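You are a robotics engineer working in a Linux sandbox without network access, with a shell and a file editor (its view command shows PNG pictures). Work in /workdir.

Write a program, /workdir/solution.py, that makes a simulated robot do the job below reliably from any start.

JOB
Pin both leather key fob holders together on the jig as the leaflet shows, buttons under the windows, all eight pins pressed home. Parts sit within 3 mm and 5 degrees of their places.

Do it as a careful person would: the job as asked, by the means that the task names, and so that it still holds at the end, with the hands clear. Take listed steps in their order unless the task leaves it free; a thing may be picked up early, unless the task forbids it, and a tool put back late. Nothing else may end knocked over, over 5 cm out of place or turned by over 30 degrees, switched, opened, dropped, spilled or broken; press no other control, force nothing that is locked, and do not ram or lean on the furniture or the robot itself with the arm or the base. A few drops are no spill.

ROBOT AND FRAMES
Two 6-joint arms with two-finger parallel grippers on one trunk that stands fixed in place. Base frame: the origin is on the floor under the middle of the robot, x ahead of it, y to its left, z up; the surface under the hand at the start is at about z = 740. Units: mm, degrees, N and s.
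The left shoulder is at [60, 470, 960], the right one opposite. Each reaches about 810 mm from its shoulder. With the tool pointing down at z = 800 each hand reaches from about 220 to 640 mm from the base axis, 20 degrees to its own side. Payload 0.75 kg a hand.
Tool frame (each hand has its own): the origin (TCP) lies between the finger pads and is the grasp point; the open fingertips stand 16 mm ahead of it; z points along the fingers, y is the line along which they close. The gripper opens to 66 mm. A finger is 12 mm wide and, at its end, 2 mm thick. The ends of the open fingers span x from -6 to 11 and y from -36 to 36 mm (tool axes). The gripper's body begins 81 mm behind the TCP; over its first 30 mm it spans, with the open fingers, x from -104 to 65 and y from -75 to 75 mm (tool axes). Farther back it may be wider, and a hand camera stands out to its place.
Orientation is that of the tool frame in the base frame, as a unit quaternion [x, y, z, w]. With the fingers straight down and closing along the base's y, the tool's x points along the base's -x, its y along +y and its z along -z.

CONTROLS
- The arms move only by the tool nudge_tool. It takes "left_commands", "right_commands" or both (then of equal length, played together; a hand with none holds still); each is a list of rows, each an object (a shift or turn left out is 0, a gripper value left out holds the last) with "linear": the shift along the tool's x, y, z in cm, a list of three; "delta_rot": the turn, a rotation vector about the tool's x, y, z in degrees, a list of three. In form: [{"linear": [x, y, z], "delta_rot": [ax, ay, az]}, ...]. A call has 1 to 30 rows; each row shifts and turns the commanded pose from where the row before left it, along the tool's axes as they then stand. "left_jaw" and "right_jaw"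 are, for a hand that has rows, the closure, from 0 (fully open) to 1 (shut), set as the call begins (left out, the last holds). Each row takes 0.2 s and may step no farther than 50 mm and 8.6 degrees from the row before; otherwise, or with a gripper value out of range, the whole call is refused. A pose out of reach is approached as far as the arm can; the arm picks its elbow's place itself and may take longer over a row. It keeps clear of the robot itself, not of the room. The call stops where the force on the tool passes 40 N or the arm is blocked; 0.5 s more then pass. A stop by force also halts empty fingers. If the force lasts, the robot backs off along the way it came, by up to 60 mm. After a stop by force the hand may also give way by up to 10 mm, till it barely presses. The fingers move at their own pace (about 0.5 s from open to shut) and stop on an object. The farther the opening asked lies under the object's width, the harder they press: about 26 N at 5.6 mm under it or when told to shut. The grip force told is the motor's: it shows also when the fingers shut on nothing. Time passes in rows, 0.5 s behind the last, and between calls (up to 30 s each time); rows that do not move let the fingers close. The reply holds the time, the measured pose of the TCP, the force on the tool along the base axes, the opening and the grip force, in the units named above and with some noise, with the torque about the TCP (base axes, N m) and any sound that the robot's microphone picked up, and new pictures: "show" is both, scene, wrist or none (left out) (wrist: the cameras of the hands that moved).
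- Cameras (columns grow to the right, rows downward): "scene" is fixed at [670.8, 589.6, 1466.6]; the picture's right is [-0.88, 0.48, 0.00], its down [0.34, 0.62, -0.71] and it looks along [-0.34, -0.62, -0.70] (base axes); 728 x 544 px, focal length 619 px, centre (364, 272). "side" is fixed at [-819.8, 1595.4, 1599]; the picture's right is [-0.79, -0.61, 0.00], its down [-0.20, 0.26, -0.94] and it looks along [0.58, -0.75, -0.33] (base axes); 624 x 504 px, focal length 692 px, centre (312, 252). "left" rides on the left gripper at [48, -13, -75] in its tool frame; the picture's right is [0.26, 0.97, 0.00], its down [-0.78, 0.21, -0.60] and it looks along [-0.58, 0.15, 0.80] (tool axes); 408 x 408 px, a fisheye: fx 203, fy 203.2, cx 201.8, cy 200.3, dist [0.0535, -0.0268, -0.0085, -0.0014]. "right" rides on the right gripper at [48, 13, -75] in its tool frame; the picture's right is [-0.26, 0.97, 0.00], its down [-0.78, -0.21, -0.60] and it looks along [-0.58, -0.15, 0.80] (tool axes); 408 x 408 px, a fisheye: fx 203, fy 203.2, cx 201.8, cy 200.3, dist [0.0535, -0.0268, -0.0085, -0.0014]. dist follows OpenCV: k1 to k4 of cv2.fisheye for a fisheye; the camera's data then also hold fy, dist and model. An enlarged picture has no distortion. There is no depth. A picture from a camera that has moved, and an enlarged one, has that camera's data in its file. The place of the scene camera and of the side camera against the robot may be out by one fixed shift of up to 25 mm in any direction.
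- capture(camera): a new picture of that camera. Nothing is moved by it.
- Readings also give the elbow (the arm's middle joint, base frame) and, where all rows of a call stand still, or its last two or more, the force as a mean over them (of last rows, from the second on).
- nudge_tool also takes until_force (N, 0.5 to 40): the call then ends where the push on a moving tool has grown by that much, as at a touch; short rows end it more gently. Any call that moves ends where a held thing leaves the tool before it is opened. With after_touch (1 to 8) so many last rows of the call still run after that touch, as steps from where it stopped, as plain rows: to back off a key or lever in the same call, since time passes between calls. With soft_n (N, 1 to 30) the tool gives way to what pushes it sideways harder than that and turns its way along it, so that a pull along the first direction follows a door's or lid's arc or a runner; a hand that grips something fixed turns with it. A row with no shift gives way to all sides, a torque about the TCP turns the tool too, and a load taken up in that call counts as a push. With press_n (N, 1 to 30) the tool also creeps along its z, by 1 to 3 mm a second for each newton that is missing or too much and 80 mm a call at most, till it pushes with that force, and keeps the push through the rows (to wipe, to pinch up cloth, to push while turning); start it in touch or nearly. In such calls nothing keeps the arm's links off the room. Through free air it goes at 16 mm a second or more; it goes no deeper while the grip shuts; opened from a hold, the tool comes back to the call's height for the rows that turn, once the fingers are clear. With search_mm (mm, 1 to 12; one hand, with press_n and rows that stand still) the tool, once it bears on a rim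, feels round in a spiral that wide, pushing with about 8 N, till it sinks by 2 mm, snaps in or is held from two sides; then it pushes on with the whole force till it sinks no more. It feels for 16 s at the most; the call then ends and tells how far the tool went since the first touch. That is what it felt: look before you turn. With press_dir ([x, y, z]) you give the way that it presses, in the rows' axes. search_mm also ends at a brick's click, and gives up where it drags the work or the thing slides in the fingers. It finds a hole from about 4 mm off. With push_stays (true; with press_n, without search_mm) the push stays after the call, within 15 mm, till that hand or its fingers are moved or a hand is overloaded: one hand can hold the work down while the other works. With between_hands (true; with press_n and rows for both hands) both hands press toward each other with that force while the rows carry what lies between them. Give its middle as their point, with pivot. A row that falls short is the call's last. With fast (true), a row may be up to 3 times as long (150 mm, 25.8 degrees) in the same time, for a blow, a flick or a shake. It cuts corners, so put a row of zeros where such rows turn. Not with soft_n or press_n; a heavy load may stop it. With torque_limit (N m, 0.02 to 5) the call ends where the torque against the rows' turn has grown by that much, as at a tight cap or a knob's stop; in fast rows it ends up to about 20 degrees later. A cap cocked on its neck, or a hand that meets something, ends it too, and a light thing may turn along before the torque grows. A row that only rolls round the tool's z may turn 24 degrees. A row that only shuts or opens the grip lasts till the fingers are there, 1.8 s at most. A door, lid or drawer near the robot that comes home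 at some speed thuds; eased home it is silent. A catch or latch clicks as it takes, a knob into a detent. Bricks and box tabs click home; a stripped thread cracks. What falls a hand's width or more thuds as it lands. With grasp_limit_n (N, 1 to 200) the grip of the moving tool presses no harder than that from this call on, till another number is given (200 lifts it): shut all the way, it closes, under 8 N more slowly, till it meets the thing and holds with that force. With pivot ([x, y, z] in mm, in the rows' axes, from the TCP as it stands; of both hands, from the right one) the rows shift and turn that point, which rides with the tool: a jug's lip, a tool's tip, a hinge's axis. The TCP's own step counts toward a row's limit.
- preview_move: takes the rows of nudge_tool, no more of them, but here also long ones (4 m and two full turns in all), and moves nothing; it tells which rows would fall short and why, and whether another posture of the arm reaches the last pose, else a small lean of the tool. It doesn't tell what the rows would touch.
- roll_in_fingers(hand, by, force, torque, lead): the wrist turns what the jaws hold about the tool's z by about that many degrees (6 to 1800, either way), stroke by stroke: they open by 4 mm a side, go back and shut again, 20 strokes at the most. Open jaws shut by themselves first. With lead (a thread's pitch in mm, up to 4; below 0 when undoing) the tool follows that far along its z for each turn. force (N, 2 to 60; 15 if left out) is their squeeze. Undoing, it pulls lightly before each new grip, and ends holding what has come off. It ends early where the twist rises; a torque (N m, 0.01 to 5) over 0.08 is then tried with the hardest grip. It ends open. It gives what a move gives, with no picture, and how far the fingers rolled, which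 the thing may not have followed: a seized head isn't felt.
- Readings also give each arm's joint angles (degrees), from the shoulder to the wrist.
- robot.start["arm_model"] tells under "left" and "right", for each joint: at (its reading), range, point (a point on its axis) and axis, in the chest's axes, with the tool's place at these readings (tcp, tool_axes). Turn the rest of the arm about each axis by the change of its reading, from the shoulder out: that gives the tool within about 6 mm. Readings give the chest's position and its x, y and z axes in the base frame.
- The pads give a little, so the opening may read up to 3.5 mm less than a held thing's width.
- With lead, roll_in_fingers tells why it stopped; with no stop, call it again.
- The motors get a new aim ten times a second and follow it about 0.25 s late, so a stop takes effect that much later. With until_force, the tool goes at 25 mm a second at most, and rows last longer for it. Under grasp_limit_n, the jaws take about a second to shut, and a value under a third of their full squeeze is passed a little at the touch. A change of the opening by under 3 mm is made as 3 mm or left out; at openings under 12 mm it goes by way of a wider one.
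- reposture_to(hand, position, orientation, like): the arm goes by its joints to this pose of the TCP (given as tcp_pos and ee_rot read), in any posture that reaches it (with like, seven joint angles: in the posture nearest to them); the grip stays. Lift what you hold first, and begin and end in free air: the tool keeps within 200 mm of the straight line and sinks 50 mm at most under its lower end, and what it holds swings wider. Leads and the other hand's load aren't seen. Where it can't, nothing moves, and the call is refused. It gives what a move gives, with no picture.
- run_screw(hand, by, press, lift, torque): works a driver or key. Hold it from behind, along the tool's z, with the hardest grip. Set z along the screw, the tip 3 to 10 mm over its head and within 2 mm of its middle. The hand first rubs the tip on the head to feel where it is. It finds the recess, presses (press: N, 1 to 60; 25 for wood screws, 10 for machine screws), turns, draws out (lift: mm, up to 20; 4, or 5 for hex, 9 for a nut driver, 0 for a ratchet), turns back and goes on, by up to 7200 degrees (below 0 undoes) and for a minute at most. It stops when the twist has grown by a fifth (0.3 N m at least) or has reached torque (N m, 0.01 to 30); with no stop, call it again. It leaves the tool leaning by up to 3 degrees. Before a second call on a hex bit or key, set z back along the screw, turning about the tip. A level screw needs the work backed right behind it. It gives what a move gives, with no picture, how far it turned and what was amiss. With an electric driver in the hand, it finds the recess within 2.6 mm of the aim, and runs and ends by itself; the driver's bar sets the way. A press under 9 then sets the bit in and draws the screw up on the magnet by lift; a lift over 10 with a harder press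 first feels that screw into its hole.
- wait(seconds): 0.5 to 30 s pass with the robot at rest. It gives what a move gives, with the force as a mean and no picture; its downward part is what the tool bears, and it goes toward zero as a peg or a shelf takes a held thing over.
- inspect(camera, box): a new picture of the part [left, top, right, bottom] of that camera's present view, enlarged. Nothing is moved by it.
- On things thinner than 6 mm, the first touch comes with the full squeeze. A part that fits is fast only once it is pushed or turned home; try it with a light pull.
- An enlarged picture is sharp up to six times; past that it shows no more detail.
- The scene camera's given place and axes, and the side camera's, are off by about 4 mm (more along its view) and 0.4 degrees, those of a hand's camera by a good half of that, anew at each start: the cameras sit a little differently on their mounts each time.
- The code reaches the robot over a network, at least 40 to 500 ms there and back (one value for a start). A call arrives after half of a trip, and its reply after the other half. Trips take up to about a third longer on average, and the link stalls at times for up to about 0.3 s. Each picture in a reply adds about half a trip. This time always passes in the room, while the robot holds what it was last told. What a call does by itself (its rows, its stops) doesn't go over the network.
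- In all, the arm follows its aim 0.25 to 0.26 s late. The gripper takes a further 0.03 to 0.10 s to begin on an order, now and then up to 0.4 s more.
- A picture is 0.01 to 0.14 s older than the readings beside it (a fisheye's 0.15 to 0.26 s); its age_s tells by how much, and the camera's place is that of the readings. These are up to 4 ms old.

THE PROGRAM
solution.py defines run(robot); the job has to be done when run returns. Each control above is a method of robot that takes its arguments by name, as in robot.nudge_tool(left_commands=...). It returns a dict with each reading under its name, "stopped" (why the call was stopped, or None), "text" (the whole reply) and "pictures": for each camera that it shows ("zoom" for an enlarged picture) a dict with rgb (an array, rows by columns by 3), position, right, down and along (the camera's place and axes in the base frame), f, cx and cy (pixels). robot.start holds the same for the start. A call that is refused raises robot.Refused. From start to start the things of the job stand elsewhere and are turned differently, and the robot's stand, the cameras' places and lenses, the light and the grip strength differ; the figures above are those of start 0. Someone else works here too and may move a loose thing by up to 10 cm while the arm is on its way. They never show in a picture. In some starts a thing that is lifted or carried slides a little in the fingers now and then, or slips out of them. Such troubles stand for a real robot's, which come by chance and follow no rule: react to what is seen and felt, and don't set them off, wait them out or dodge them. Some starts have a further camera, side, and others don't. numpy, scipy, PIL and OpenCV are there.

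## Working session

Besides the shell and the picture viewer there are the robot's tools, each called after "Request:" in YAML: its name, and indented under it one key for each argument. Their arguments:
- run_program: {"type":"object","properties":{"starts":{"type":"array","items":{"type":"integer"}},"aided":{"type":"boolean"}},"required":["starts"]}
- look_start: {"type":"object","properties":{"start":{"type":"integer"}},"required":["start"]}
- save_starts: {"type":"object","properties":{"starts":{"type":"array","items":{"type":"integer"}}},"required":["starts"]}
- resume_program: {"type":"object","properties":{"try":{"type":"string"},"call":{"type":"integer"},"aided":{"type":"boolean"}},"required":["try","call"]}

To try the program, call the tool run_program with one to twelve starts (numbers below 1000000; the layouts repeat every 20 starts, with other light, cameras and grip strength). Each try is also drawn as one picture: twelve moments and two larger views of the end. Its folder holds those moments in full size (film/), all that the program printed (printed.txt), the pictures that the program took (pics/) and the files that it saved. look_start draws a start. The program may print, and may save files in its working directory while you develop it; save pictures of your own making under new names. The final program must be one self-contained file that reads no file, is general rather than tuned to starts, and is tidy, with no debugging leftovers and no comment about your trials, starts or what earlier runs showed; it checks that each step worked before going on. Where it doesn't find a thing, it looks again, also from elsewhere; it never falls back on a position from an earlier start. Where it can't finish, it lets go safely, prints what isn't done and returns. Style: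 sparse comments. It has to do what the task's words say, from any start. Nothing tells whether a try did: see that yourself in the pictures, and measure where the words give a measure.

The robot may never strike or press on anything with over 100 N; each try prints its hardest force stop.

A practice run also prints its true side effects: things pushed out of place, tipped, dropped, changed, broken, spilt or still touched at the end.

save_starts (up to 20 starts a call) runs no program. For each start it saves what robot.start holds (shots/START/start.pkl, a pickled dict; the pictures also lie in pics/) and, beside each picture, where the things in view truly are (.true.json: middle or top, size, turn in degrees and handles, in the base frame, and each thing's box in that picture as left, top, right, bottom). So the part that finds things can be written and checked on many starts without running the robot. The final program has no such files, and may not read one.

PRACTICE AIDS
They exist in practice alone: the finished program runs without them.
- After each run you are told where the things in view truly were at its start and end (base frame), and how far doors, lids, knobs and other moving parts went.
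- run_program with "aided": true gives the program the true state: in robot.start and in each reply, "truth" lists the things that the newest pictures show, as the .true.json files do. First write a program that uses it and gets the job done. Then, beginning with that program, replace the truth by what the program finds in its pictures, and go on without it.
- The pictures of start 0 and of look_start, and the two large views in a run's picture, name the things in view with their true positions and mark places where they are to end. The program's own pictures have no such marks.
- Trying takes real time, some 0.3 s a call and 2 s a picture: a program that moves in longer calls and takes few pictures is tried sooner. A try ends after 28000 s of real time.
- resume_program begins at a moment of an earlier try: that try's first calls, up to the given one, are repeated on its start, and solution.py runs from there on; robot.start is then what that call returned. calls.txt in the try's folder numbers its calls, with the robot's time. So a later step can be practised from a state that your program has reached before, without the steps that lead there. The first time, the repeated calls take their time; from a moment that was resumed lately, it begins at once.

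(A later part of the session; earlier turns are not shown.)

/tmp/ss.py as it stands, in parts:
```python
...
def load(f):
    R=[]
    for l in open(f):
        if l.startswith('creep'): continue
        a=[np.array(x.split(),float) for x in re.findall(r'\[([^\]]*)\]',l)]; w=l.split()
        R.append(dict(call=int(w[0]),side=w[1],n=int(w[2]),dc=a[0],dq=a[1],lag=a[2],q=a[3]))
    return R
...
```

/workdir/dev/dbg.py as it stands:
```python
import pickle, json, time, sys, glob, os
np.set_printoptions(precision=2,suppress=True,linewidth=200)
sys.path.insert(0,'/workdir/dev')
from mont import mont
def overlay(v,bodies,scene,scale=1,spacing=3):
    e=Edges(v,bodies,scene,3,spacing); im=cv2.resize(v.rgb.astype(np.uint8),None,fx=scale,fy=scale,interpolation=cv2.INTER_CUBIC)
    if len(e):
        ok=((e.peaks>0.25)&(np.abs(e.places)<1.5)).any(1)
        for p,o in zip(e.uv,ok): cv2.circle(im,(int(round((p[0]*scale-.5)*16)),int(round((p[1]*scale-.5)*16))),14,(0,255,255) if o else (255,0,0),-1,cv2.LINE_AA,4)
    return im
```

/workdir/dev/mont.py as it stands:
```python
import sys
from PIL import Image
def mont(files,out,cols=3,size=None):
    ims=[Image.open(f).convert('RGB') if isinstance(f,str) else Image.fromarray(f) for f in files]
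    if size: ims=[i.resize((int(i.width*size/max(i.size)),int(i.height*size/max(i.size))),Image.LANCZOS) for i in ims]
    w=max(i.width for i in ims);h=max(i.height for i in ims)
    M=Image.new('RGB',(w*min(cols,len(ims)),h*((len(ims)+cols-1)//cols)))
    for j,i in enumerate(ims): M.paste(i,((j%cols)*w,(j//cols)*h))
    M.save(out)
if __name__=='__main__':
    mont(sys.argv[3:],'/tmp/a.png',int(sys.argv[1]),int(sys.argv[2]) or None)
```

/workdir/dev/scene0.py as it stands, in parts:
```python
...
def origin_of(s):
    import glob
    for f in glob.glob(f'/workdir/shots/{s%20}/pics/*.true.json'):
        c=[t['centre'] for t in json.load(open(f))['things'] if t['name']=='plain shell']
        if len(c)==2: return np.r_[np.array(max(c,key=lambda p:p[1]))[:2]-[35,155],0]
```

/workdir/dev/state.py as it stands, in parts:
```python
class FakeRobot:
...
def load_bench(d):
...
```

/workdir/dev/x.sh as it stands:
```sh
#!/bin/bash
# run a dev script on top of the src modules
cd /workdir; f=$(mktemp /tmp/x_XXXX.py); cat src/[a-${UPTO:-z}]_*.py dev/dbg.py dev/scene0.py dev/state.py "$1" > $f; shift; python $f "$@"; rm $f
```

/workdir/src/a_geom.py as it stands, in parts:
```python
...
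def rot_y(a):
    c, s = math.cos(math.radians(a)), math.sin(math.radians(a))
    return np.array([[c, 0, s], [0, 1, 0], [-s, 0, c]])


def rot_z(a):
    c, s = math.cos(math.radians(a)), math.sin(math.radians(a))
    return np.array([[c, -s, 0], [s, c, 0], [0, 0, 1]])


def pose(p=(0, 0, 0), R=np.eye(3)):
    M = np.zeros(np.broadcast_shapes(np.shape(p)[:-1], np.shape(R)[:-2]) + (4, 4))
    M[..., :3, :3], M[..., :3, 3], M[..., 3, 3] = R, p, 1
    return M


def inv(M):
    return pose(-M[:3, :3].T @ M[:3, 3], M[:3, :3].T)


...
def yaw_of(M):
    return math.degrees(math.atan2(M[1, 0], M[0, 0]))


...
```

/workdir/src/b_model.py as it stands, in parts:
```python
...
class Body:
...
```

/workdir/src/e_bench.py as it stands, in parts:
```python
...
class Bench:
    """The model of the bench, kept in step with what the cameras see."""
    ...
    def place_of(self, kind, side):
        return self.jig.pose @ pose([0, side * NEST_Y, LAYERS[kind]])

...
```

View /tmp/a.png

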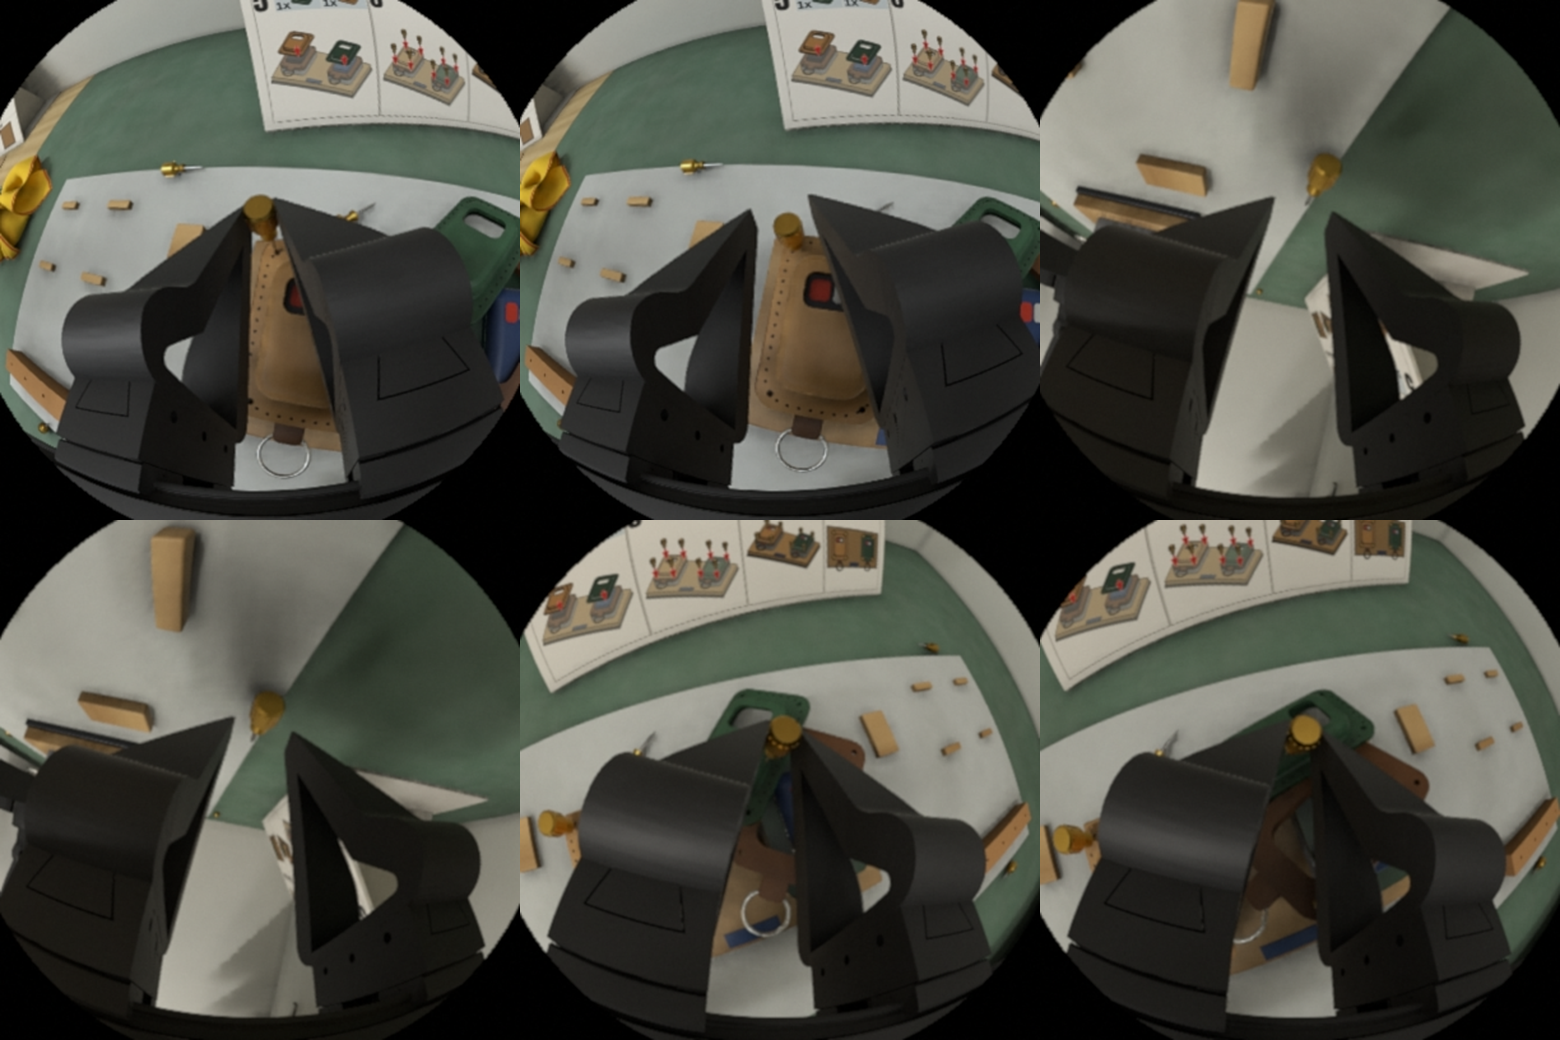

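```bash
cd /workdir/runs/034_start0/pics; python ../../../dev/mont.py 3 520 1259_right.png 1266_right.png 1271_right.png 1278_right.png 1290_right.png 1318_right.png; cd ..; sed -n 436,492p dbg.txt | cut -c1-150; sed -n 1198,1228p calls.txt | tr '\n' ';'
```

```text
[1171] PUT green window shell last head 0 tilt 25 camz 0.4 yz -0.0
[1174]     reg right [ 0.37 -0.13  0.13  0.02 -0.03  0.  ] 0.82/307 
[1175]     hold [-0.06  0.01  0.46 -0.03 -0.25 -0.11] 0.75/266 gap 40.5 o089_hold.jpg
[1175]     sharp [ 0.1  -0.02 -0.14  0.02  0.03  0.02] 0.79/244
[1178]     sink () [ 0.75 -0.55 12.98] -> [-0.06 -0.09  0.15] 3 calls
[1180]     reg right [-0.08 -0.19  0.16 -0.03  0.02 -0.02] 0.79/322 
[1181]     hold [-0.04 -0.03 -0.08 -0.22  0.16 -0.07] 0.86/304 gap 40.5 o090_hold.jpg
[1181]     sharp [ 0.02 -0.05 -0.17  0.02  0.05 -0.02] 0.83/268
[1181]    steered [0.63 7.78] [-0.11 -0.   -0.17]
[1183]     sink (0,) [-0.31 -0.4   7.18] -> [-0.26 -1.11  0.49] 2 calls
[1187]     sink () [-0.95  0.18 13.79] -> [-0.81 -0.7   0.26] 3 calls
[1193]     sink () [-1.94 -1.55 12.83] -> [-0.39  0.11 -0.72] 5 calls
[1195]     reg right [ 0.01 -0.12  0.13  0.01  0.01 -0.05] 0.81/331 
[1196]     hold [ 0.01 -0.01 -0.01 -0.09  0.05 -0.03] 0.90/318 gap 40.5 o091_hold.jpg
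[1196]     sharp [ 0.01 -0.01 -0.17  0.03  0.04 -0.01] 0.86/275
[1196]    steered [0.32 7.24] [-0.27  0.39 -0.1 ]
[1198]     sink (0,) [-0.28  0.    6.64] -> [-0.49 -0.26  0.02] 2 calls
[1199]     jaws 55.5 55.5 0.0
[1202]     reg right [ 0.43 -0.01  0.43  0.01 -0.05  0.02] 0.83/404 
[1203]     sharp [ 0.11 -0.16  0.1   0.01  0.02 -0.03] 0.77/191
[1203] RESULT green window shell [-0.09 -0.3   0.22 -0.18 -0.4  -0.1 ] 0.95/464 o092_result.jpg
[1203] PICK right brass pin at [-115.4  -50.4  758.1] head -1 pitch 0.1 head -1 tilt 30 camz -0.5 yz -0.0 open 23.0 cost 1.31 last True
[1207]     reg right [-0.79  1.09  0.3   0.2   0.02  0.05] 0.66/220 
[1208]     refit [ 0.52 -0.72 -0.16  0.1   0.57  0.38] 0.84/122 o093_refit.jpg
[1212]     sink () [-0.37  2.97 16.7 ] -> [ 0.3  -0.28  0.03] 4 calls
[1214]     reg right [-0.23  0.35  0.06  0.11  0.05  0.04] 0.75/204 
[1215]     refit [ 0.23 -0.25  0.09  0.03 -0.17  0.02] 0.74/106 o094_refit.jpg
[1215]    steered [ 0.26 12.77] [ 1.52 -1.39 -0.24]
[1219]     sink (0,) [-0.21  0.11 12.47] -> [ 0.1  -1.44  0.24] 4 calls
[1220]     home_in [ 0.1  -1.44  0.54] -> [ 0.53 -0.59  0.41] 1 calls True
[1221]     jaws 0 10.5 25.7
[1222] INSERT (1, 36.5, 21.5) [0. 0.] head 19 tilt 59 camz 0.9 yz -0.0
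[1226]     reg right [-0.32  0.75 -0.12  0.1   0.09  0.14] 0.88/205 
[1227]     hold [-0.01  0.04 -0.42  0.4   0.08  0.27] 0.84/91 gap 10.5 o095_hold.jpg
[1227]     sharp [0.15 0.28 0.26 0.03 0.01 0.03] 0.95/115
[1230]     sink () [-0.83  1.92 10.82] -> [-1.39 -0.87 -1.04] 3 calls
[1235]     sink () [ 1.9  -0.52 13.61] -> [ 1.08 -1.57  0.44] 4 calls
[1242]     sink () [-0.1  -1.08 11.97] -> [-0.21 -0.63 -0.49] 6 calls
[1246]     sink () [-1.22 -0.02 12.26] -> [-0.85  0.34 -0.79] 3 calls
[1251]     sink () [-1.28  1.42 11.9 ] -> [-0.38  0.01  0.37] 4 calls
[1253]     reg right [-0.35  0.46 -0.21  0.03  0.07  0.12] 0.81/196 
[1254]     hold [ 0.11  0.01 -0.24  0.16  0.23 -0.07] 0.74/83 gap 10.5 o096_hold.jpg
[1254]     sharp [ 0.65  0.29  0.89  0.06 -0.05  0.05] 0.68/44
[1254]    steered [ 0.65 16.86] [0.27 0.06 0.49]
[1255]       push 0.0 [-0.34 -0.39 13.18] dF [0. 1. 0.]
[1256]       push 0.0 [-0.72 -0.36 10.51] dF [-4. -5.  3.]
[1257]       push 0.0 [-0.59 -0.15 10.2 ] dF [-4. -5.  4.]
[1258]       push 1.5 [0.54 0.43 9.61] dF [-4. -4.  5.]
[1259]       push 3.23 [0.79 0.25 9.08] dF [0. 2. 5.]
[1260]       push 5.21 [0.47 0.05 8.56] dF [3. 5. 5.]
[1261]       push 7.49 [ 0.6  -0.39  2.9 ] dF [1. 2. 8.]
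[1262]       push 7.49 [ 0.6  -0.1   2.19] dF [-1. -2. 11.]
[1263]       push 0 [ 0.15 -0.29  1.89] dF [-1. -3.  2.]
[1263]   PUSHED 2.19
[1264]     jaws 23.0 22.5 0.1
[1267]     reg right [-0.75  0.29 -0.24  0.01  0.09  0.01] 0.77/251 
[1268] RESULT pin [-0.38  0.42  6.35] lean 0.79 0.92/80 o097_pin.jpg
1198 1412.7 s nudge_tool;1199 1414.3 s nudge_tool;1200 1415.8 s nudge_tool;1201 1416.9 s wait;1202 1417.0 s capture;1203 1417.3 s inspect;1204 1425.1 s nudge_tool;1205 1425.9 s nudge_tool;1206 1427.0 s wait;1207 1427.1 s capture;1208 1427.4 s inspect;1209 1429.4 s nudge_tool;1210 1430.4 s nudge_tool;1211 1431.4 s nudge_tool;1212 1432.4 s nudge_tool;1213 1433.5 s wait;1214 1433.6 s capture;1215 1433.9 s inspect;1216 1435.6 s nudge_tool;1217 1437.0 s nudge_tool;1218 1438.4 s nudge_tool;1219 1439.9 s nudge_tool;1220 1441.5 s nudge_tool;1221 1443.1 s nudge_tool;1222 1444.5 s nudge_tool;1223 1451.2 s nudge_tool;1224 1452.9 s nudge_tool;1225 1454.0 s wait;1226 1454.1 s capture;1227 1454.4 s inspect;1228 1456.1 s nudge_tool;
```

View /tmp/a.png

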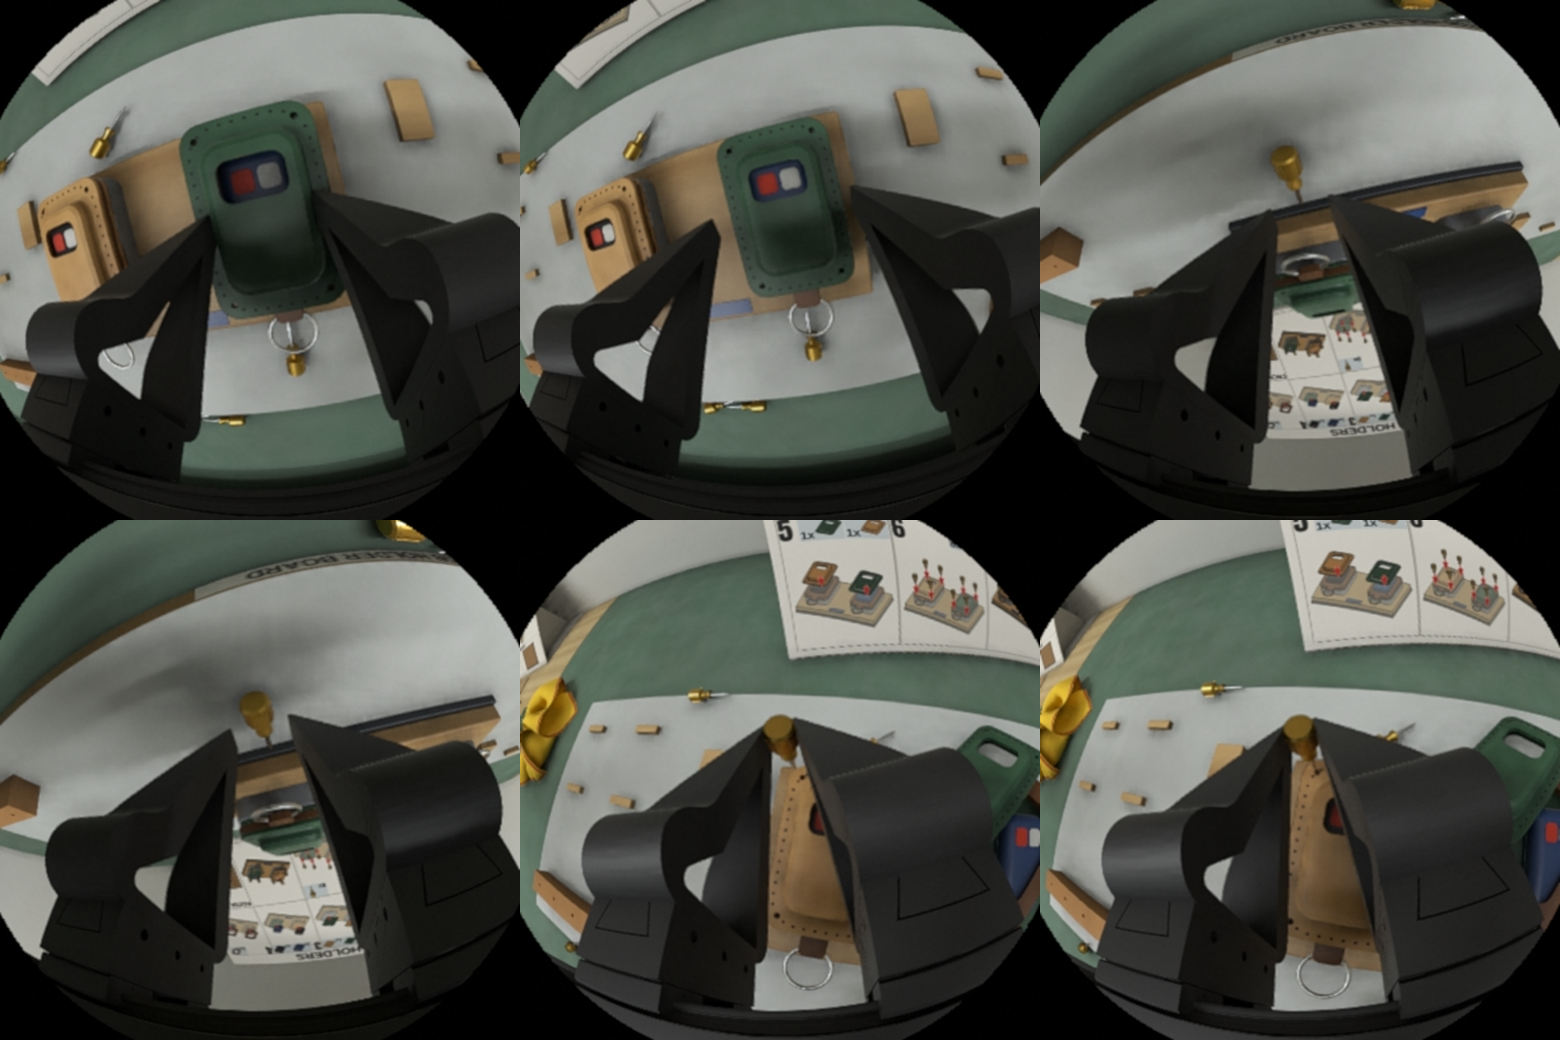

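```bash
cd /workdir; cat dev/e_noise.py; cat /tmp/t5.py; ls runs | tr '\n' ' '; grep -l "e_noise\|noise" runs/*/solution.py | head -0
```

```text
def run(robot):
    job=restore(robot,STATE); b=job.bench; log=[]
    try:
        arm=job.active; T=arm.pose; TIP=np.array([0,0,PIN_TIP]); tip=apply(arm.hold,TIP)
        def rec(tag): log.append((tag,arm.q.copy(),arm.command.copy(),apply(arm.pose,tip),arm.force.copy()))
        job.rise(arm,100); top=arm.pose
        for tag,n,L,rows in (('a',24,2.0,1),('b',24,2.0,5),('c',12,6.0,1),('d',30,0.7,1)):
            arm.move(shifted(top,10*UP)); arm.move(top); arm.slide(-4*UP); rec('0')
            for k in range(n):
                M=arm.chain.forward(arm.command)
                arm.send([arm.chain.inverse(shifted(M,-L*UP*(j+1)/rows)) for j in range(rows)]); rec(tag)
        # joint space steps
        arm.move(shifted(top,10*UP)); arm.move(top); arm.slide(-4*UP); rec('0')
        for k in range(24):
            M=arm.chain.forward(arm.command)
            arm.send([arm.chain.inverse(shifted(M,-2*UP)@pose(R=rot_z(0.02*(-1)**k)))]); rec('r')
        for k in range(3):
            arm.move(shifted(top,10*UP)); arm.move(top); arm.slide(-4*UP); rec('0')
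            arm.send([],1,press_n=3,press_dir=(arm.read[:3,:3].T@-UP).round(3).tolist()); P(arm.reply['text'][-300:]); rec('p')
            arm.command=arm.chain.inverse(shifted(arm.chain.forward(arm.command),-80*UP))
    except Exception: P(traceback.format_exc())
    pickle.dump(log,open('log.pkl','wb'))
exec(open('/workdir/dev/armsim.py').read())
np.set_printoptions(precision=2,suppress=True,linewidth=200)
S=scenarios()
def rise(arm,h):
    start=arm.pose; arm.follow([arm.calibration.joints_for(shifted(start,x*UP)) for x in np.linspace(0,h,4)[1:]],free=False)
def test(tol=0.35):
    global THRIFT
    res=[]
    for k,(T,point) in enumerate(S):
        r=SimRobot(k); ch=Chain(r.start,'right'); r.setup('right',ch.inverse(shifted(T,[-20,-30,60]))); arm=Arm(r,'right'); rng=r.rng
        goal=apply(T,point); THRIFT=TH1
        arm.move(shifted(T,np.r_[rng.normal(0,1.5,2),22]))
        arm.move(shifted(T,14*UP)); c0=r.calls
        for n in range(6):
            m=arm.sink(point,goal+1.5*UP)
            if np.abs(m[:2]).max()<tol+0.05*n and abs(m[2])<1: break
            arm.move(shifted(T,22*UP)); arm.move(shifted(T,14*UP))
        c=r.calls-c0; path=[]; THRIFT=TH2; yaw=gap_between(T,arm.pose)[3:]
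        for _ in range(8):
            z=apply(arm.pose,point)[2]-goal[2]
            if z<-10: break
            arm.trim(point,goal+(z-3)*UP,0.8,ONWARD,0)
            path+=[apply(ch.forward(q),point)-goal for q in r.path]
        path=np.array(path); lat=np.hypot(*path[:,:2].T)
        cross=[lat[np.argmax(path[:,2]<z)] for z in (0,-3,-8)]
        res.append((np.hypot(*m[:2]),n,c,*cross,lat.max(),np.linalg.norm(yaw[:2]),abs(yaw[2])))
    res=np.array(res); pc=lambda a:np.percentile(a,[50,90,98])
    return ' '.join('%s %s'%(n,pc(res[:,i])) for i,n in enumerate('gate rounds calls x0 x3 x8 worst tilt yaw'.split()))
FZ=0.3
for SWERVE,ONWARD,TH1,TH2 in ((0.5,0.7,.0005,.0005),(0.5,0.7,.003,.02),(0.5,0.7,.01,.05),(0.5,0,.003,.02),(0.5,1.5,.003,.1),(0,0.7,.001,.03)): print(SWERVE,ONWARD,TH1,TH2,test(),flush=True)
002_start5 003_start0 004_start0 005_start0 006_start19 006_start4 006_start8 007_start0 008_start21 009_start0 009_start21 010_start22 011_start0 012_start0 012_start1 012_start11 012_start12 012_start13 012_start15 012_start2 012_start3 012_start4 012_start7 013_start0 014_start0 015_start0 016_start0 017_start0 018_start0 019_start0 020_start0 021_start1 021_start2 022_start1 022_start3 022_start4 023_start1 023_start4 024_start1 024_start4 025_start1 026_start1 026_start3 026_start4 027_start1 028_start1 029_start1 030_start1 031_start1 032_start1 033_start1 034_start0 034_start1 034_start13 034_start3 034_start4 035_start0 035_start13 
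```

```bash
cd /workdir; grep -l "search_mm" runs/*/solution.py dev/*.py; grep -l "press_n" runs/*/solution.py dev/*.py; for r in 029 030 031 032 033; do echo $r; tail -3 runs/${r}_start1/dbg.txt | cut -c1-200; done
```

```text
runs/028_start1/solution.py
runs/007_start0/solution.py
runs/028_start1/solution.py
runs/032_start1/solution.py
dev/e_move.py
dev/e_noise.py
029
    raise Trouble(f"the {self.side} hand met something")
<run_path>.Trouble: the right hand met something

030
[664 955] [3.85 1.63 0.98] [-1.1  -0.24  9.4 ]
[665 957] [3.84 1.59 0.99] [-0.4   0.72  5.56]
[666 958] [3.41 1.14 1.07] [2.84 1.3  1.31]
031
    raise Trouble(f"the {body} can't be made out in the fingers")
<run_path>.Trouble: the brass pin can't be made out in the fingers

032
right joints allow a turn about the tool's z of: [280.0, -60.0]
chest position: [-0.1, -0.1, 960.1]
chest axes: [[1.0, 0.0, 0.0], [0.0, 1.0, 0.0], [0.0, 0.0, 1.0]]
033
[659 935]   sharp [0. 0. 0. 0. 0. 0.] 0.53/27
[659 935] PIN [ 0.39 -0.06 -0.2 ] 0.31 0.26 6 o006_result.jpg
[659 935] CHECKPOINT
```

```bash
cd /workdir; tail -45 runs/028_start1/solution.py | cut -c1-220; cut -c1-250 runs/028_start1/dbg.txt | tail -40
```

```text
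    pickle.dump(_views,open('views.pkl','wb'))
def restore(robot,st):
    spy=Spy(robot); start=dict(robot.start); _calls[0]=st['call']
    dummy=dict(rgb=np.zeros((408,408,3)),f=200,cx=200,cy=200,right=[1,0,0],down=[0,1,0],along=[0,0,1],position=[0,0,0])
    start['pictures']={'left':dummy,'right':dummy}; spy.start=start
    job=JOB[0]=Job(spy); b=job.bench
    for x,M in zip(b.fixed,st['fixed']): x.pose=M
    b.leaflet.pose,b.platform.pose,b.loose=st['leaflet'],st['platform'],[]
    for k,s,M in st['loose']:
        x=Body('pin',b.pin_shape,M,s) if k=='pin' else b.parts[k,s]; x.pose=M; b.loose.append(x)
    for a,d in zip(b.arms,st['arms']):
        a.chain.__dict__.update(d['chain']); a.lens.__dict__.update(d['lens']); a.q=None; a.note(start)
        a.calibration.x,a.calibration.P,a.camera,a.command,a.hold=d['x'],d['P'],d['camera'],d['command'],d['hold']; a.friction.__dict__.update(d['friction'])
        a.held=None if d['held'] is None else b.loose[d['held']]
    job.active=None if st['active'] is None else b.arms[st['active']]
    return job
@hook(Bench,'look')
def _(old,self,arm,*a):
    r=old(self,arm,*a)
    _views.append(dict(call=_calls[0],side=arm.side,views=[dict(v.__dict__,rgb=cv2.imencode('.jpg',v.rgb.astype(np.uint8),[1,97])[1]) for v in r] if KEEP[0] else None,
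        bodies=[(x.kind,x.side,x.pose.copy()) for x in self.bodies(arm)],gap=arm.gap,T=arm.pose)); return r
KEEP=[False]
import base64,zlib
STATE=pickle.loads(zlib.decompress(base64.b64decode(b'eJzdfHk4le/3rlnShKJEmSJChpLIXjsaDCUiUSKZ57EUkSFkKlOSiBDKUEmDZD8ksxDSoCQaZQylQY6G5ff7fk/16Vzne865rrP/+Ly1vfvZz/2ute513+vRx4/p+A5tuu8vn7ilEUzmZg4OcZvPMEQwW9nut7SI2zX5Jr
TIP=np.array([0,0,PIN_TIP])
def run(robot):
    job=restore(robot,STATE); b=job.bench; KEEP[0]=True
    try:
        arm=job.active; pin=arm.held; arm.riders()
        homes=[(s,b.parts['window shell',s].pose@pose([hx,hy,FLANGE-PIN_COLLAR])) for hx,hy in HOLES for s in (1,-1)]
        side,home=min(homes,key=lambda h:math.dist(h[1][:2,3],pin.at[:2])); shell=b.parts['window shell',side]; mouth=apply(home,[0,0,PIN_COLLAR])
        def see():
            views=b.look(arm,lambda:np.vstack([corners_of(arm.riders()[-1],3),apply(home,box((-12,12),(-12,12),[PIN_COLLAR]))]))
            b.measure_hold(arm,views)
            P('  seen',apply(arm.pose@arm.hold,TIP)-mouth,'lean',lean_of(arm.pose@arm.hold))
        f0=arm.force
        st=arm.send([],3,press_n=8,search_mm=2,press_dir=(arm.read[:3,:3].T@-UP).round(3).tolist())
        P('DOWN',apply(arm.pose@arm.hold,TIP)-mouth,'dF',arm.force-f0,st); P(arm.reply['text'])
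        see()
        arm.command=arm.q.copy()
        arm.set_jaws(20); arm.riders(); arm.held=None
        job.rise(arm,20)
        views=b.look(arm,corners_of(pin,6),pin)
        P(save('result',views[1],[pin,shell],b.bodies(arm)))
    except Exception: P(traceback.format_exc())
[674 972]   !! None ['the right tool went since the first touch: [-3.5, -0.6, -4.8]']
[674 972] DOWN [-1.16  0.32 -5.21] dF [0.27 1.21 8.58] None
[674 972] t: 971.5
left_tcp_pos: [335.3, 470.2, 1011.7]
left_ee_rot: [0.706, -0.702, 0.073, -0.061]
left_ft_force: [-0.3, -0.5, 0.1]
left_mean force: [-0.01, 0.0, 0.0]
left_torque: [-0.01, -0.01, 0.0]
left_finger_gap: 55.4
left_gripper_force: 0.1
left_joint angles: [-0.9, -22.1, 0.0, 122.2, 1.3, 69.0, 89.0]
left_elbow: [2.0, 468.9, 1260.0]
right_tcp_pos: [497.7, -19.7, 827.5]
right_ee_rot: [0.889, 0.124, 0.435, -0.069]
right_ft_force: [-0.1, 1.3, 8.8]
right_mean force: [0.17, -0.09, 8.68]
right_torque: [-0.02, -0.15, -0.11]
right_finger_gap: 10.5
right_gripper_force: 33.4
right_joint angles: [54.7, 45.3, 0.0, 81.4, -76.7, 29.9, -79.0]
right_elbow: [207.1, -261.9, 1129.0]
right joints allow a turn about the tool's z of: [250.0, -90.0]
the right tool went since the first touch: [-3.5, -0.6, -4.8]
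chest position: [-0.2, -0.1, 960.1]
chest axes: [[1.0, 0.0, 0.0002], [0.0, 1.0, 0.0], [-0.0002, 0.0, 1.0]]
[676 973]   reg right [ 0.1  -0.14  0.05  0.02  0.02 -0.03] 0.86/252 o001_reg.jpg
[677 973]   hold moved [ 2.76 -0.26 -0.85  0.12  1.5  -0.01] 0.69/75 gap 10.5 o002_hold.jpg
[677 973]   seen [ 0.6   1.1  -2.38] lean 4.37
[678 976]   jaws 20 20.4 0.0
[681 978]   reg right [ 0.08 -0.39 -0.26 -0.05  0.04 -0.05] 0.80/340 o003_reg.jpg
[682 978] o004_result.jpg
```

```bash
cd /workdir; cat /tmp/t6.py; echo ------; cat /tmp/t7.py; echo -----; cat dev/state.py dev/scene0.py | head -80; python - <<'E'
import json
t=json.load(open('/workdir/shots/3/pics/000_scene.true.json')); print(json.dumps(t)[:2500])
E
```

```text
def stack(b):
    for (k,s),x in b.parts.items():
        x.pose=b.place_of(k,s)
        if x not in b.loose: b.loose.append(x)
for n in sys.argv[1:]:
    b=load_bench('runs/012_start'+n); t=time.time(); print('start',n,len(b.pins))
    def bring(bodies,goal):
        for k in range(4):
            t=time.time()
            try: L=Planner(b,bodies,goal).fetch()
            except Trouble as e: print('  !!',e,[(inv(b.board.pose)@x.pose)[:3,3] for x in bodies]); return None
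            if not L.last or L.cost>8 or L.body.kind=='pin': print('  ',L.body,L.arm.side,'last' if L.last else 'STOP %s'%(L.place[:2,3]-b.board.at[:2]),'%.1f'%L.cost,(L.source[:3,3]-b.board.at).round(),describe(L.source@L.grasp.tools),'|',describe(L.place@L.grasp.tools),L.grasp.opening,'%.1fs'%(time.time()-t))
            L.body.pose=L.place
            if L.last: return L.body
    for kind in LAYERS:
        for s in (1,-1):
            if b.parts[kind,s] in b.loose: bring([b.parts[kind,s]],b.place_of(kind,s))
    stack(b); free=b.pins
    for hx,hy in HOLES:
        for s in (1,-1):
            if not free: break
            p=bring(free,b.place_of('window shell',s)@pose([hx,hy,FLANGE-PIN_COLLAR+4.5]))
            if p: free.remove(p)
------
def stack(b):
    for (k,s),x in b.parts.items():
        x.pose=b.place_of(k,s)
        if x not in b.loose: b.loose.append(x)
args=((35, 45, 52, 60, 68, 76, 90, 105, 120, 135, 150), (0, 180), (-30, -15, 0, 15, 30), range(3),(1,0))
meta=np.array(grid(*args)).T
for n in sys.argv[1:]:
    b=load_bench('runs/012_start'+n); stack(b); G=grasps_for('pin',False)
    for p in b.pins:
        ter=b.terrain(p); V=variants(p,p.pose); T=(V@G.tools[:,None]); best=[]
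        for arm in b.arms:
            c,_=cheapest(arm,ter,T,G.opening[:,None],G.cost[:,None]); best.append(c.min())
        if min(best)<14: continue
        M=inv(b.board.pose)@p.pose
        print(n,M[:3,3].round(),'head %.0f pitch %.0f'%(np.degrees(np.arctan2(-M[1,2],-M[0,2])),np.degrees(np.arcsin(-M[2,2]))),np.round(best,1))
        if min(best)<99: continue
        for arm in b.arms:
            s=strain(arm,T); i,j=np.nonzero(np.isfinite(s))
            if not len(i): continue
            cl=ter.clearance(arm,T[i,j],G.opening[i]); k=np.argsort(-cl)[:2]
            print('    ',arm.side,len(i),[(str(meta[i[m]].astype(int)),int(j[m]*10),round(float(cl[m]),1),describe(T[i[m],j[m]])) for m in k])
-----
class FakeRobot:
    def __init__(s,n): s.start=pickle.load(open(f'/workdir/shots/{n%20}/start.pkl','rb'))
def load_bench(d):
    n=int(d.split('start')[-1]); b=Bench(FakeRobot(n)); st=pickle.load(open(d+'/state.pkl','rb'))
    for x in b.fixed: x.pose=st['board']@x.pose
    b.leaflet.pose=st['leaflet']; b.loose=[]
    for k,s,M in st['loose']:
        x=Body('pin',b.pin_shape,M) if k=='pin' else b.parts[k,s]; x.pose=M; b.loose.append(x)
    for a,(x,P,c) in zip(b.arms,st['cal']): a.calibration.x,a.calibration.P,a.camera=x,P,c
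    b.platform.pose=pose(np.mean([a.calibration.x[18:21] for a in b.arms],axis=0))
    return b
def describe(T):
    z=T[:3,2]; return 'head %4.0f tilt %3.0f camz %.1f'%(np.degrees(np.arctan2(z[1],z[0])),np.degrees(np.arccos(-z[2])),T[2,0])
def load_views(d):
    """Saved looks: (side, views, bodies)"""
    out=[]; n=int(d.split('start')[-1]); b=Bench(FakeRobot(n))
    for r in pickle.load(open(d+'/views.pkl','rb')):
        if not r['views']: continue
        vs=[]
        for v in r['views']:
            w=View.__new__(View); w.__dict__.update(v); w.rgb=cv2.imdecode(v['rgb'],1).astype(np.float32); vs.append(w)
        arm=b.arms[r['side']=='right']; sc=[]; racks=[x for x in b.fixed if x.kind=='rack']
        for k,s,M in r['bodies']:
            shape=b.pin_shape if k=='pin' else b.parts[k,s].shape if k in LAYERS else [x for x in b.fixed+[b.leaflet,b.platform,arm.palm]+arm.fingers if x.kind==k and x.side==s][0].shape
            sc.append(Body(k,shape,M,s))
        out.append((r,vs,sc))
    return out
def scene0(O=np.array([470,-35,0.])):
    B=lambda n,s,x,y,z:Body(n,s,pose(O+[x,y,z]))
    sc=[B('board',board_shape(),0,0,0),B('jig',jig_shape(),-9,0,NEST_Z)]
    for sg,c in((1,'tan'),(-1,'green')):
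        sc+=[B('rack',rack_shape(),-120,sg*279,BOARD_Z),B('plain',plain_shape(c),35,sg*155,765),B('welt',welt_shape(),35,sg*243,759),B('window',window_shape(c),35,sg*331,759)]
    return sc
def origin_of(s):
    import glob
    for f in glob.glob(f'/workdir/shots/{s%20}/pics/*.true.json'):
        c=[t['centre'] for t in json.load(open(f))['things'] if t['name']=='plain shell']
        if len(c)==2: return np.r_[np.array(max(c,key=lambda p:p[1]))[:2]-[35,155],0]
{"time_s": 0.0, "things": [{"name": "plain shell", "centre": [505.0, 120.0, 763.0], "size": [88.0, 58.0, 9.0], "yaw": 0.0, "tilt": 0, "foot_top_z": [759.0, 767.0], "box": [274, 261, 328, 313]}, {"name": "car remote", "centre": [390.0, 112.0, 761.0], "size": [58.0, 35.0, 19.0], "yaw": -15.0, "tilt": 0, "foot_top_z": [752.0, 771.0], "box": [327, 321, 357, 359]}, {"name": "ring welt", "centre": [489.0, 208.0, 761.0], "size": [121.0, 58.0, 5.0], "yaw": 0.0, "tilt": 0, "foot_top_z": [759.0, 764.0], "box": [233, 291, 279, 351]}, {"name": "window shell", "centre": [505.0, 296.0, 765.0], "size": [88.0, 58.0, 12.0], "yaw": 0.0, "tilt": 0, "foot_top_z": [759.0, 771.0], "box": [215, 341, 227, 359]}, {"name": "plain shell", "centre": [505.0, -190.0, 763.0], "size": [88.0, 58.0, 9.0], "yaw": 0.0, "tilt": 0, "foot_top_z": [759.0, 767.0], "box": [431, 188, 482, 231]}, {"name": "car remote", "centre": [345.0, -66.0, 761.0], "size": [58.0, 35.0, 19.0], "yaw": -119.0, "tilt": 0, "foot_top_z": [752.0, 771.0], "box": [434, 298, 472, 320]}, {"name": "ring welt", "centre": [489.0, -278.0, 761.0], "size": [121.0, 58.0, 5.0], "yaw": 0.0, "tilt": 0, "foot_top_z": [759.0, 764.0], "box": [470, 171, 525, 220]}, {"name": "window shell", "centre": [505.0, -366.0, 765.0], "size": [88.0, 58.0, 12.0], "yaw": 0.0, "tilt": 0, "foot_top_z": [759.0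, 771.0], "box": [507, 154, 556, 193]}, {"name": "stitching pin", "centre": [343.0, 354.0, 751.0], "size": [12.0, 12.0, 41.0], "yaw": 85.0, "tilt": 104, "foot_top_z": [740.0, 762.0]}, {"name": "stitching pin", "centre": [411.0, 328.0, 758.0], "size": [12.0, 12.0, 41.0], "yaw": 5.0, "tilt": 90, "foot_top_z": [750.0, 765.0], "box": [204, 388, 219, 401]}, {"name": "stitching pin", "centre": [283.0, 203.0, 746.0], "size": [12.0, 12.0, 41.0], "yaw": -121.0, "tilt": 90, "foot_top_z": [737.0, 754.0], "box": [320, 416, 329, 445]}, {"name": "stitching pin", "centre": [403.0, 279.0, 758.0], "size": [12.0, 12.0, 41.0], "yaw": -73.0, "tilt": 90, "foot_top_z": [750.0, 765.0], "box": [227, 376, 248, 395]}, {"name": "stitching pin", "centre": [599.0, -203.0, 746.0], "size": [12.0, 12.0, 41.0], "yaw": -76.0, "tilt": 90, "foot_top_z": [740.0, 752.0], "box": [421, 174, 438, 188]}, {"name": "stitching pin", "centre": [617.0, -331.0, 746.0], "size": [12.0, 12.0, 41.0], "yaw": -178.0, "tilt": 90, "foot_top_z": [737.0, 754.0], "box": [469, 145, 486, 156]}, {"name": "stitching pin", "centre": [387.0, -206.0, 758.0], "size": [12.0, 12.0, 41.0], "yaw": 77.0, "tilt": 90, "fo
```

```bash
cd /workdir; grep -h "!!" runs/034_start*/dbg.txt | cut -d']' -f2- | sort | uniq -c | sort -rn | head; grep -n "HOLDFAIL" runs/034_start{1,3,4,13}/dbg.txt | cut -c1-140; grep -h " hold " runs/034_start*/dbg.txt | awk '{gsub(/[\[\]]/," "); m=0; for(i=3;i<=5;i++) if($i*$i>m) m=$i*$i; r=0; for(i=6;i<=8;i++) if($i*$i>r) r=$i*$i; if(m>4||r>9) print}' | head -30
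```

```text
     16    !! None ['heard: snap']
runs/034_start4/dbg.txt:782:[1610]     HOLDFAIL [0. 0. 0. 0. 0. 0.] 0.52/55 gap 10.4 o151_hold.jpg
runs/034_start4/dbg.txt:799:[1656]     HOLDFAIL [0. 0. 0. 0. 0. 0.] 0.53/56 gap 10.4 o154_hold.jpg
runs/034_start13/dbg.txt:467:[1325]     HOLDFAIL [0. 0. 0. 0. 0. 0.] 0.53/123 gap 40.4 o092_hold.jpg
 1352      hold   0.76 -0.09  0.12  0.37  4.41  0.53  0.67/61 gap 10.5 o101_hold.jpg
 1418      hold   0.7   0.32  1.2  -0.8  17.32 -0.28  0.60/41 gap 10.5 o105_hold.jpg
 873      hold  -2.54 -0.05  5.86  0.02 -2.03  0.06  0.85/301 gap 38.4 o076_hold.jpg
 1677      hold  -0.33  0.2   0.56  0.01  7.84 -0.29  0.77/72 gap 10.6 o129_hold.jpg
 159      hold   0.18  0.03  0.09 -0.14  4.14 -0.11  0.80/473 gap 56.8 o031_hold.jpg
```

```bash
cd /workdir; cp -r src /tmp/src_034; cat >> dev/state.py <<'E'
def truth_things(n):
    import glob,json
    out=[]
    for f in sorted(glob.glob(f'/workdir/shots/{n%20}/pics/*.true.json')):
        for t in json.load(open(f))['things']:
            if not any(t['name']==o['name'] and t['centre']==o['centre'] for o in out): out.append(t)
    return out
def true_bench(n):
    b=Bench(FakeRobot(n)); O=pose(origin_of(n))
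    for x in b.fixed+b.loose: x.pose=O@x.pose
    ref=load_bench('runs/012_start%d'%{470:0,520:2,570:13}[int(O[0,3])]); b.leaflet.pose=O@inv(ref.board.pose)@ref.leaflet.pose
    rem=[t for t in truth_things(n) if t['name']=='car remote']
    for t,s in zip(rem,(1,-1)):
        x=b.parts['remote',s]; x.pose=pose(t['centre'],rot_z(t['yaw'])); b.loose.append(x)
    for t in truth_things(n):
        if t['name']=='stitching pin':
            R=rot_z(t['yaw']+90)@rot_y(t['tilt']); b.loose.append(Body('pin',b.pin_shape,pose(t['centre']+R[:,2]*14,R)))
    return b
def stack(b):
    for (k,s),x in b.parts.items():
        x.pose=b.place_of(k,s)
        if x not in b.loose: b.loose.append(x)
def relp(b,p):
    M=inv(b.board.pose)@p.pose
    return '%s head %.0f pitch %.0f'%(M[:3,3].round(),np.degrees(np.arctan2(-M[1,2],-M[0,2])),np.degrees(np.arcsin(np.clip(-M[2,2],-1,1))))
E
cat > /tmp/t8.py <<'E'
for n in (0,1,2,3,4,7,11,12,13,15):
    a=load_bench('runs/012_start%d'%n); b=true_bench(n)
    print(n,b.board.at,(inv(a.board.pose)@a.leaflet.pose)[:3,3].round(),round(yaw_of(a.leaflet.pose)),len(a.pins),len(b.pins))
    for p in b.pins:
        q=min(a.pins,key=lambda q:np.linalg.norm(q.at-a.board.at-p.at+b.board.at))
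        if np.linalg.norm(q.at-a.board.at-p.at+b.board.at)>2: print('   ',relp(b,p),'|',relp(a,q))
for n in range(20): print(n,origin_of(n),sum(t['name']=='stitching pin' for t in truth_things(n)),end='; ')
E
dev/x.sh /tmp/t8.py
```

```text
0 [470. -35.   0.] [200. -91. 742.] 10 8 8
    [-164.  273.  747.] head 111 pitch 16 | [-170.  295.  759.] head -37 pitch 27
    [-169.   34.  746.] head 107 pitch -0 | [-177.   11.  746.] head 89 pitch 0
    [-87. -51. 758.] head 179 pitch -0 | [-115.  -50.  758.] head -2 pitch 0
    [ 121. -312.  746.] head -11 pitch -0 | [-183. -317.  746.] head 89 pitch -0
1 [470. -35.   0.] [169. -10. 742.] 10 8 8
    [-189.    7.  746.] head -14 pitch -0 | [-179.  -10.  746.] head 76 pitch 0
    [-136. -182.  758.] head -18 pitch -0 | [-110. -190.  758.] head 157 pitch 0
    [-106. -183.  758.] head -24 pitch -0 | [-110. -190.  758.] head 157 pitch 0
    [-167. -265.  747.] head -126 pitch 13 | [-187. -284.  746.] head 42 pitch 0
2 [520. -35.   0.] [158. -68. 742.] 3 8 8
    [-95. 349. 758.] head -59 pitch -0 | [-99. 328. 758.] head 41 pitch 0
    [-153.  380.  758.] head -23 pitch -0 | [-143.  360.  758.] head 79 pitch -0
    [-99. 195. 758.] head -131 pitch -0 | [-118.  195.  758.] head -49 pitch -0
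    [ 98. 324. 758.] head -42 pitch -0 | [101. 303. 758.] head 58 pitch -0
    [-123.  -83.  758.] head -59 pitch -0 | [-127. -104.  758.] head 39 pitch 0
    [ -93. -266.  758.] head 15 pitch -0 | [ -73. -275.  758.] head 111 pitch -0
    [-121.    8.  758.] head 8 pitch -0 | [-103.   -4.  758.] head 107 pitch -0
    [-140.  -46.  758.] head -106 pitch -0 | [-158.  -55.  758.] head -14 pitch -0
3 [470. -35.   0.] [ 192. -118.  742.] 6 8 8
    [-141.  390.  748.] head -5 pitch 14 | [-124.  403.  746.] head -107 pitch 0
    [-60. 377. 758.] head -85 pitch -0 | [-57. 349. 758.] head 95 pitch -0
    [ 143. -165.  746.] head -166 pitch -0 | [ 125. -155.  746.] head -76 pitch -0
    [ 147. -310.  746.] head 92 pitch -0 | [ 147. -282.  746.] head -89 pitch -0
4 [470. -35.   0.] [190. -81. 742.] -6 8 8
    [-125.  -90.  758.] head 141 pitch -0 | [-125.  -72.  758.] head -139 pitch -0
    [-85. 303. 758.] head -9 pitch -0 | [-67. 287. 758.] head 108 pitch 0
    [-179.   85.  747.] head 41 pitch 16 | [-180.  102.  746.] head -62 pitch -0
    [  86. -282.  758.] head -4 pitch -0 | [ 105. -296.  758.] head 109 pitch -0
    [ -86. -261.  758.] head -174 pitch -0 | [ -96. -248.  758.] head -104 pitch -0
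    [ -89. -223.  758.] head 18 pitch -0 | [ -67. -230.  758.] head 130 pitch -0
    [-148. -142.  758.] head 98 pitch -0 | [-136. -125.  758.] head -167 pitch -0
7 [520. -85.   0.] [170.  -5. 742.] 3 8 8
    [-169.  230.  758.] head 112 pitch -0 | [-160.  247.  758.] head -164 pitch -0
    [-46. 367. 758.] head -20 pitch -0 | [-32. 349. 758.] head 93 pitch -0
    [-191.  110.  746.] head -98 pitch -0 | [-195.   82.  746.] head 82 pitch 0
    [-102. -242.  758.] head -41 pitch -0 | [ -97. -264.  758.] head 69 pitch 0
    [ 57. -74. 758.] head 54 pitch -0 | [ 78. -70. 758.] head 150 pitch -0
    [ -89. -304.  758.] head 15 pitch -0 | [ -68. -312.  758.] head 124 pitch 0
    [-173. -210.  758.] head 75 pitch -0 | [-156. -198.  758.] head 170 pitch 0
11 [470. -35.   0.] [181. -31. 742.] -4 8 8
    [-157.  387.  748.] head -16 pitch 18 | [-142.  398.  746.] head -114 pitch 0
    [124. 348. 748.] head -118 pitch 18 | [133. 334. 746.] head 172 pitch 0
    [-36. 381. 747.] head 8 pitch 19 | [-31. 392. 758.] head -73 pitch -0
    [-86. 379. 758.] head -64 pitch -0 | [-74. 353. 758.] head 117 pitch -0
    [ -47. -163.  758.] head -78 pitch -0 | [ -42. -191.  758.] head 102 pitch -0
    [ 156. -283.  746.] head 118 pitch -0 | [ 142. -258.  746.] head -62 pitch -0
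    [-147. -108.  758.] head -88 pitch -0 | [-147. -136.  758.] head 92 pitch -0
12 [470. -85.   0.] [156.  20. 742.] 3 8 8
    [-62. 283. 758.] head 84 pitch -0 | [-47. 294. 758.] head 170 pitch -0
    [-50. 333. 758.] head -15 pitch -0 | [-38. 315. 758.] head 82 pitch 0
    [-88. 339. 758.] head -6 pitch -0 | [-74. 323. 758.] head 89 pitch 0
    [-187.  184.  746.] head 56 pitch -0 | [-173.  183.  747.] head 88 pitch 25
    [ 118. -224.  747.] head -90 pitch 19 | [ 132. -240.  746.] head 158 pitch 0
    [ 99. -50. 758.] head -147 pitch -0 | [ 79. -47. 758.] head -54 pitch -0
    [ -44. -332.  758.] head 120 pitch -0 | [ -38. -314.  758.] head -157 pitch 0
    [-172. -314.  746.] head 92 pitch -0 | [-173. -287.  746.] head -88 pitch 0
13 [570. -35.   0.] [ 171. -102.  742.] 7 8 8
    [-183.   97.  748.] head -31 pitch 14 | [-181.   78.  746.] head 42 pitch 0
    [-26. 337. 758.] head -97 pitch -0 | [-27. 337. 758.] head -97 pitch -0
    [ 89. -60. 758.] head -173 pitch -0 | [ 60. -64. 758.] head 7 pitch 0
    [ -81. -231.  758.] head -108 pitch -0 | [ -89. -257.  758.] head 74 pitch 0
    [-133. -151.  758.] head -20 pitch -0 | [-107. -161.  758.] head 159 pitch 0
15 [470. -85.   0.] [201. -19. 742.] 10 8 8
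    [-194.  -47.  746.] head 9 pitch -0 | [-178.  -60.  746.] head 99 pitch 0
    [-80. 356. 758.] head -119 pitch -0 | [-90. 358. 758.] head -74 pitch 0
    [-178.  139.  758.] head -20 pitch -0 | [-160.  121.  758.] head 118 pitch 0
    [-59. 251. 758.] head -164 pitch -0 | [-65. 259. 758.] head -119 pitch 0
    [ 135. -158.  746.] head -106 pitch -0 | [ 127. -185.  746.] head 76 pitch 0
    [-126. -168.  758.] head 103 pitch -0 | [-115. -154.  758.] head -175 pitch -0
    [-130.  -68.  758.] head -96 pitch -0 | [-141.  -72.  758.] head -46 pitch -0
0 [470. -35.   0.] 8; 1 [470. -35.   0.] 8; 2 [520. -35.   0.] 8; 3 [470. -35.   0.] 8; 4 [470. -35.   0.] 8; 5 [470. -35.   0.] 8; 6 [470. -35.   0.] 8; 7 [520. -85.   0.] 8; 8 [470. -35.   0.] 8; 9 [470. -85.   0.] 8; 10 [470. -35.   0.] 8; 11 [470. -35.   0.] 8; 12 [470. -85.   0.] 8; 13 [570. -35.   0.] 8; 14 [520. -85.   0.] 8; 15 [470. -85.   0.] 8; 16 [520. -35.   0.] 8; 17 [520. -35.   0.] 8; 18 [470. -35.   0.] 8; 19 [470. -35.   0.] 8; 
```

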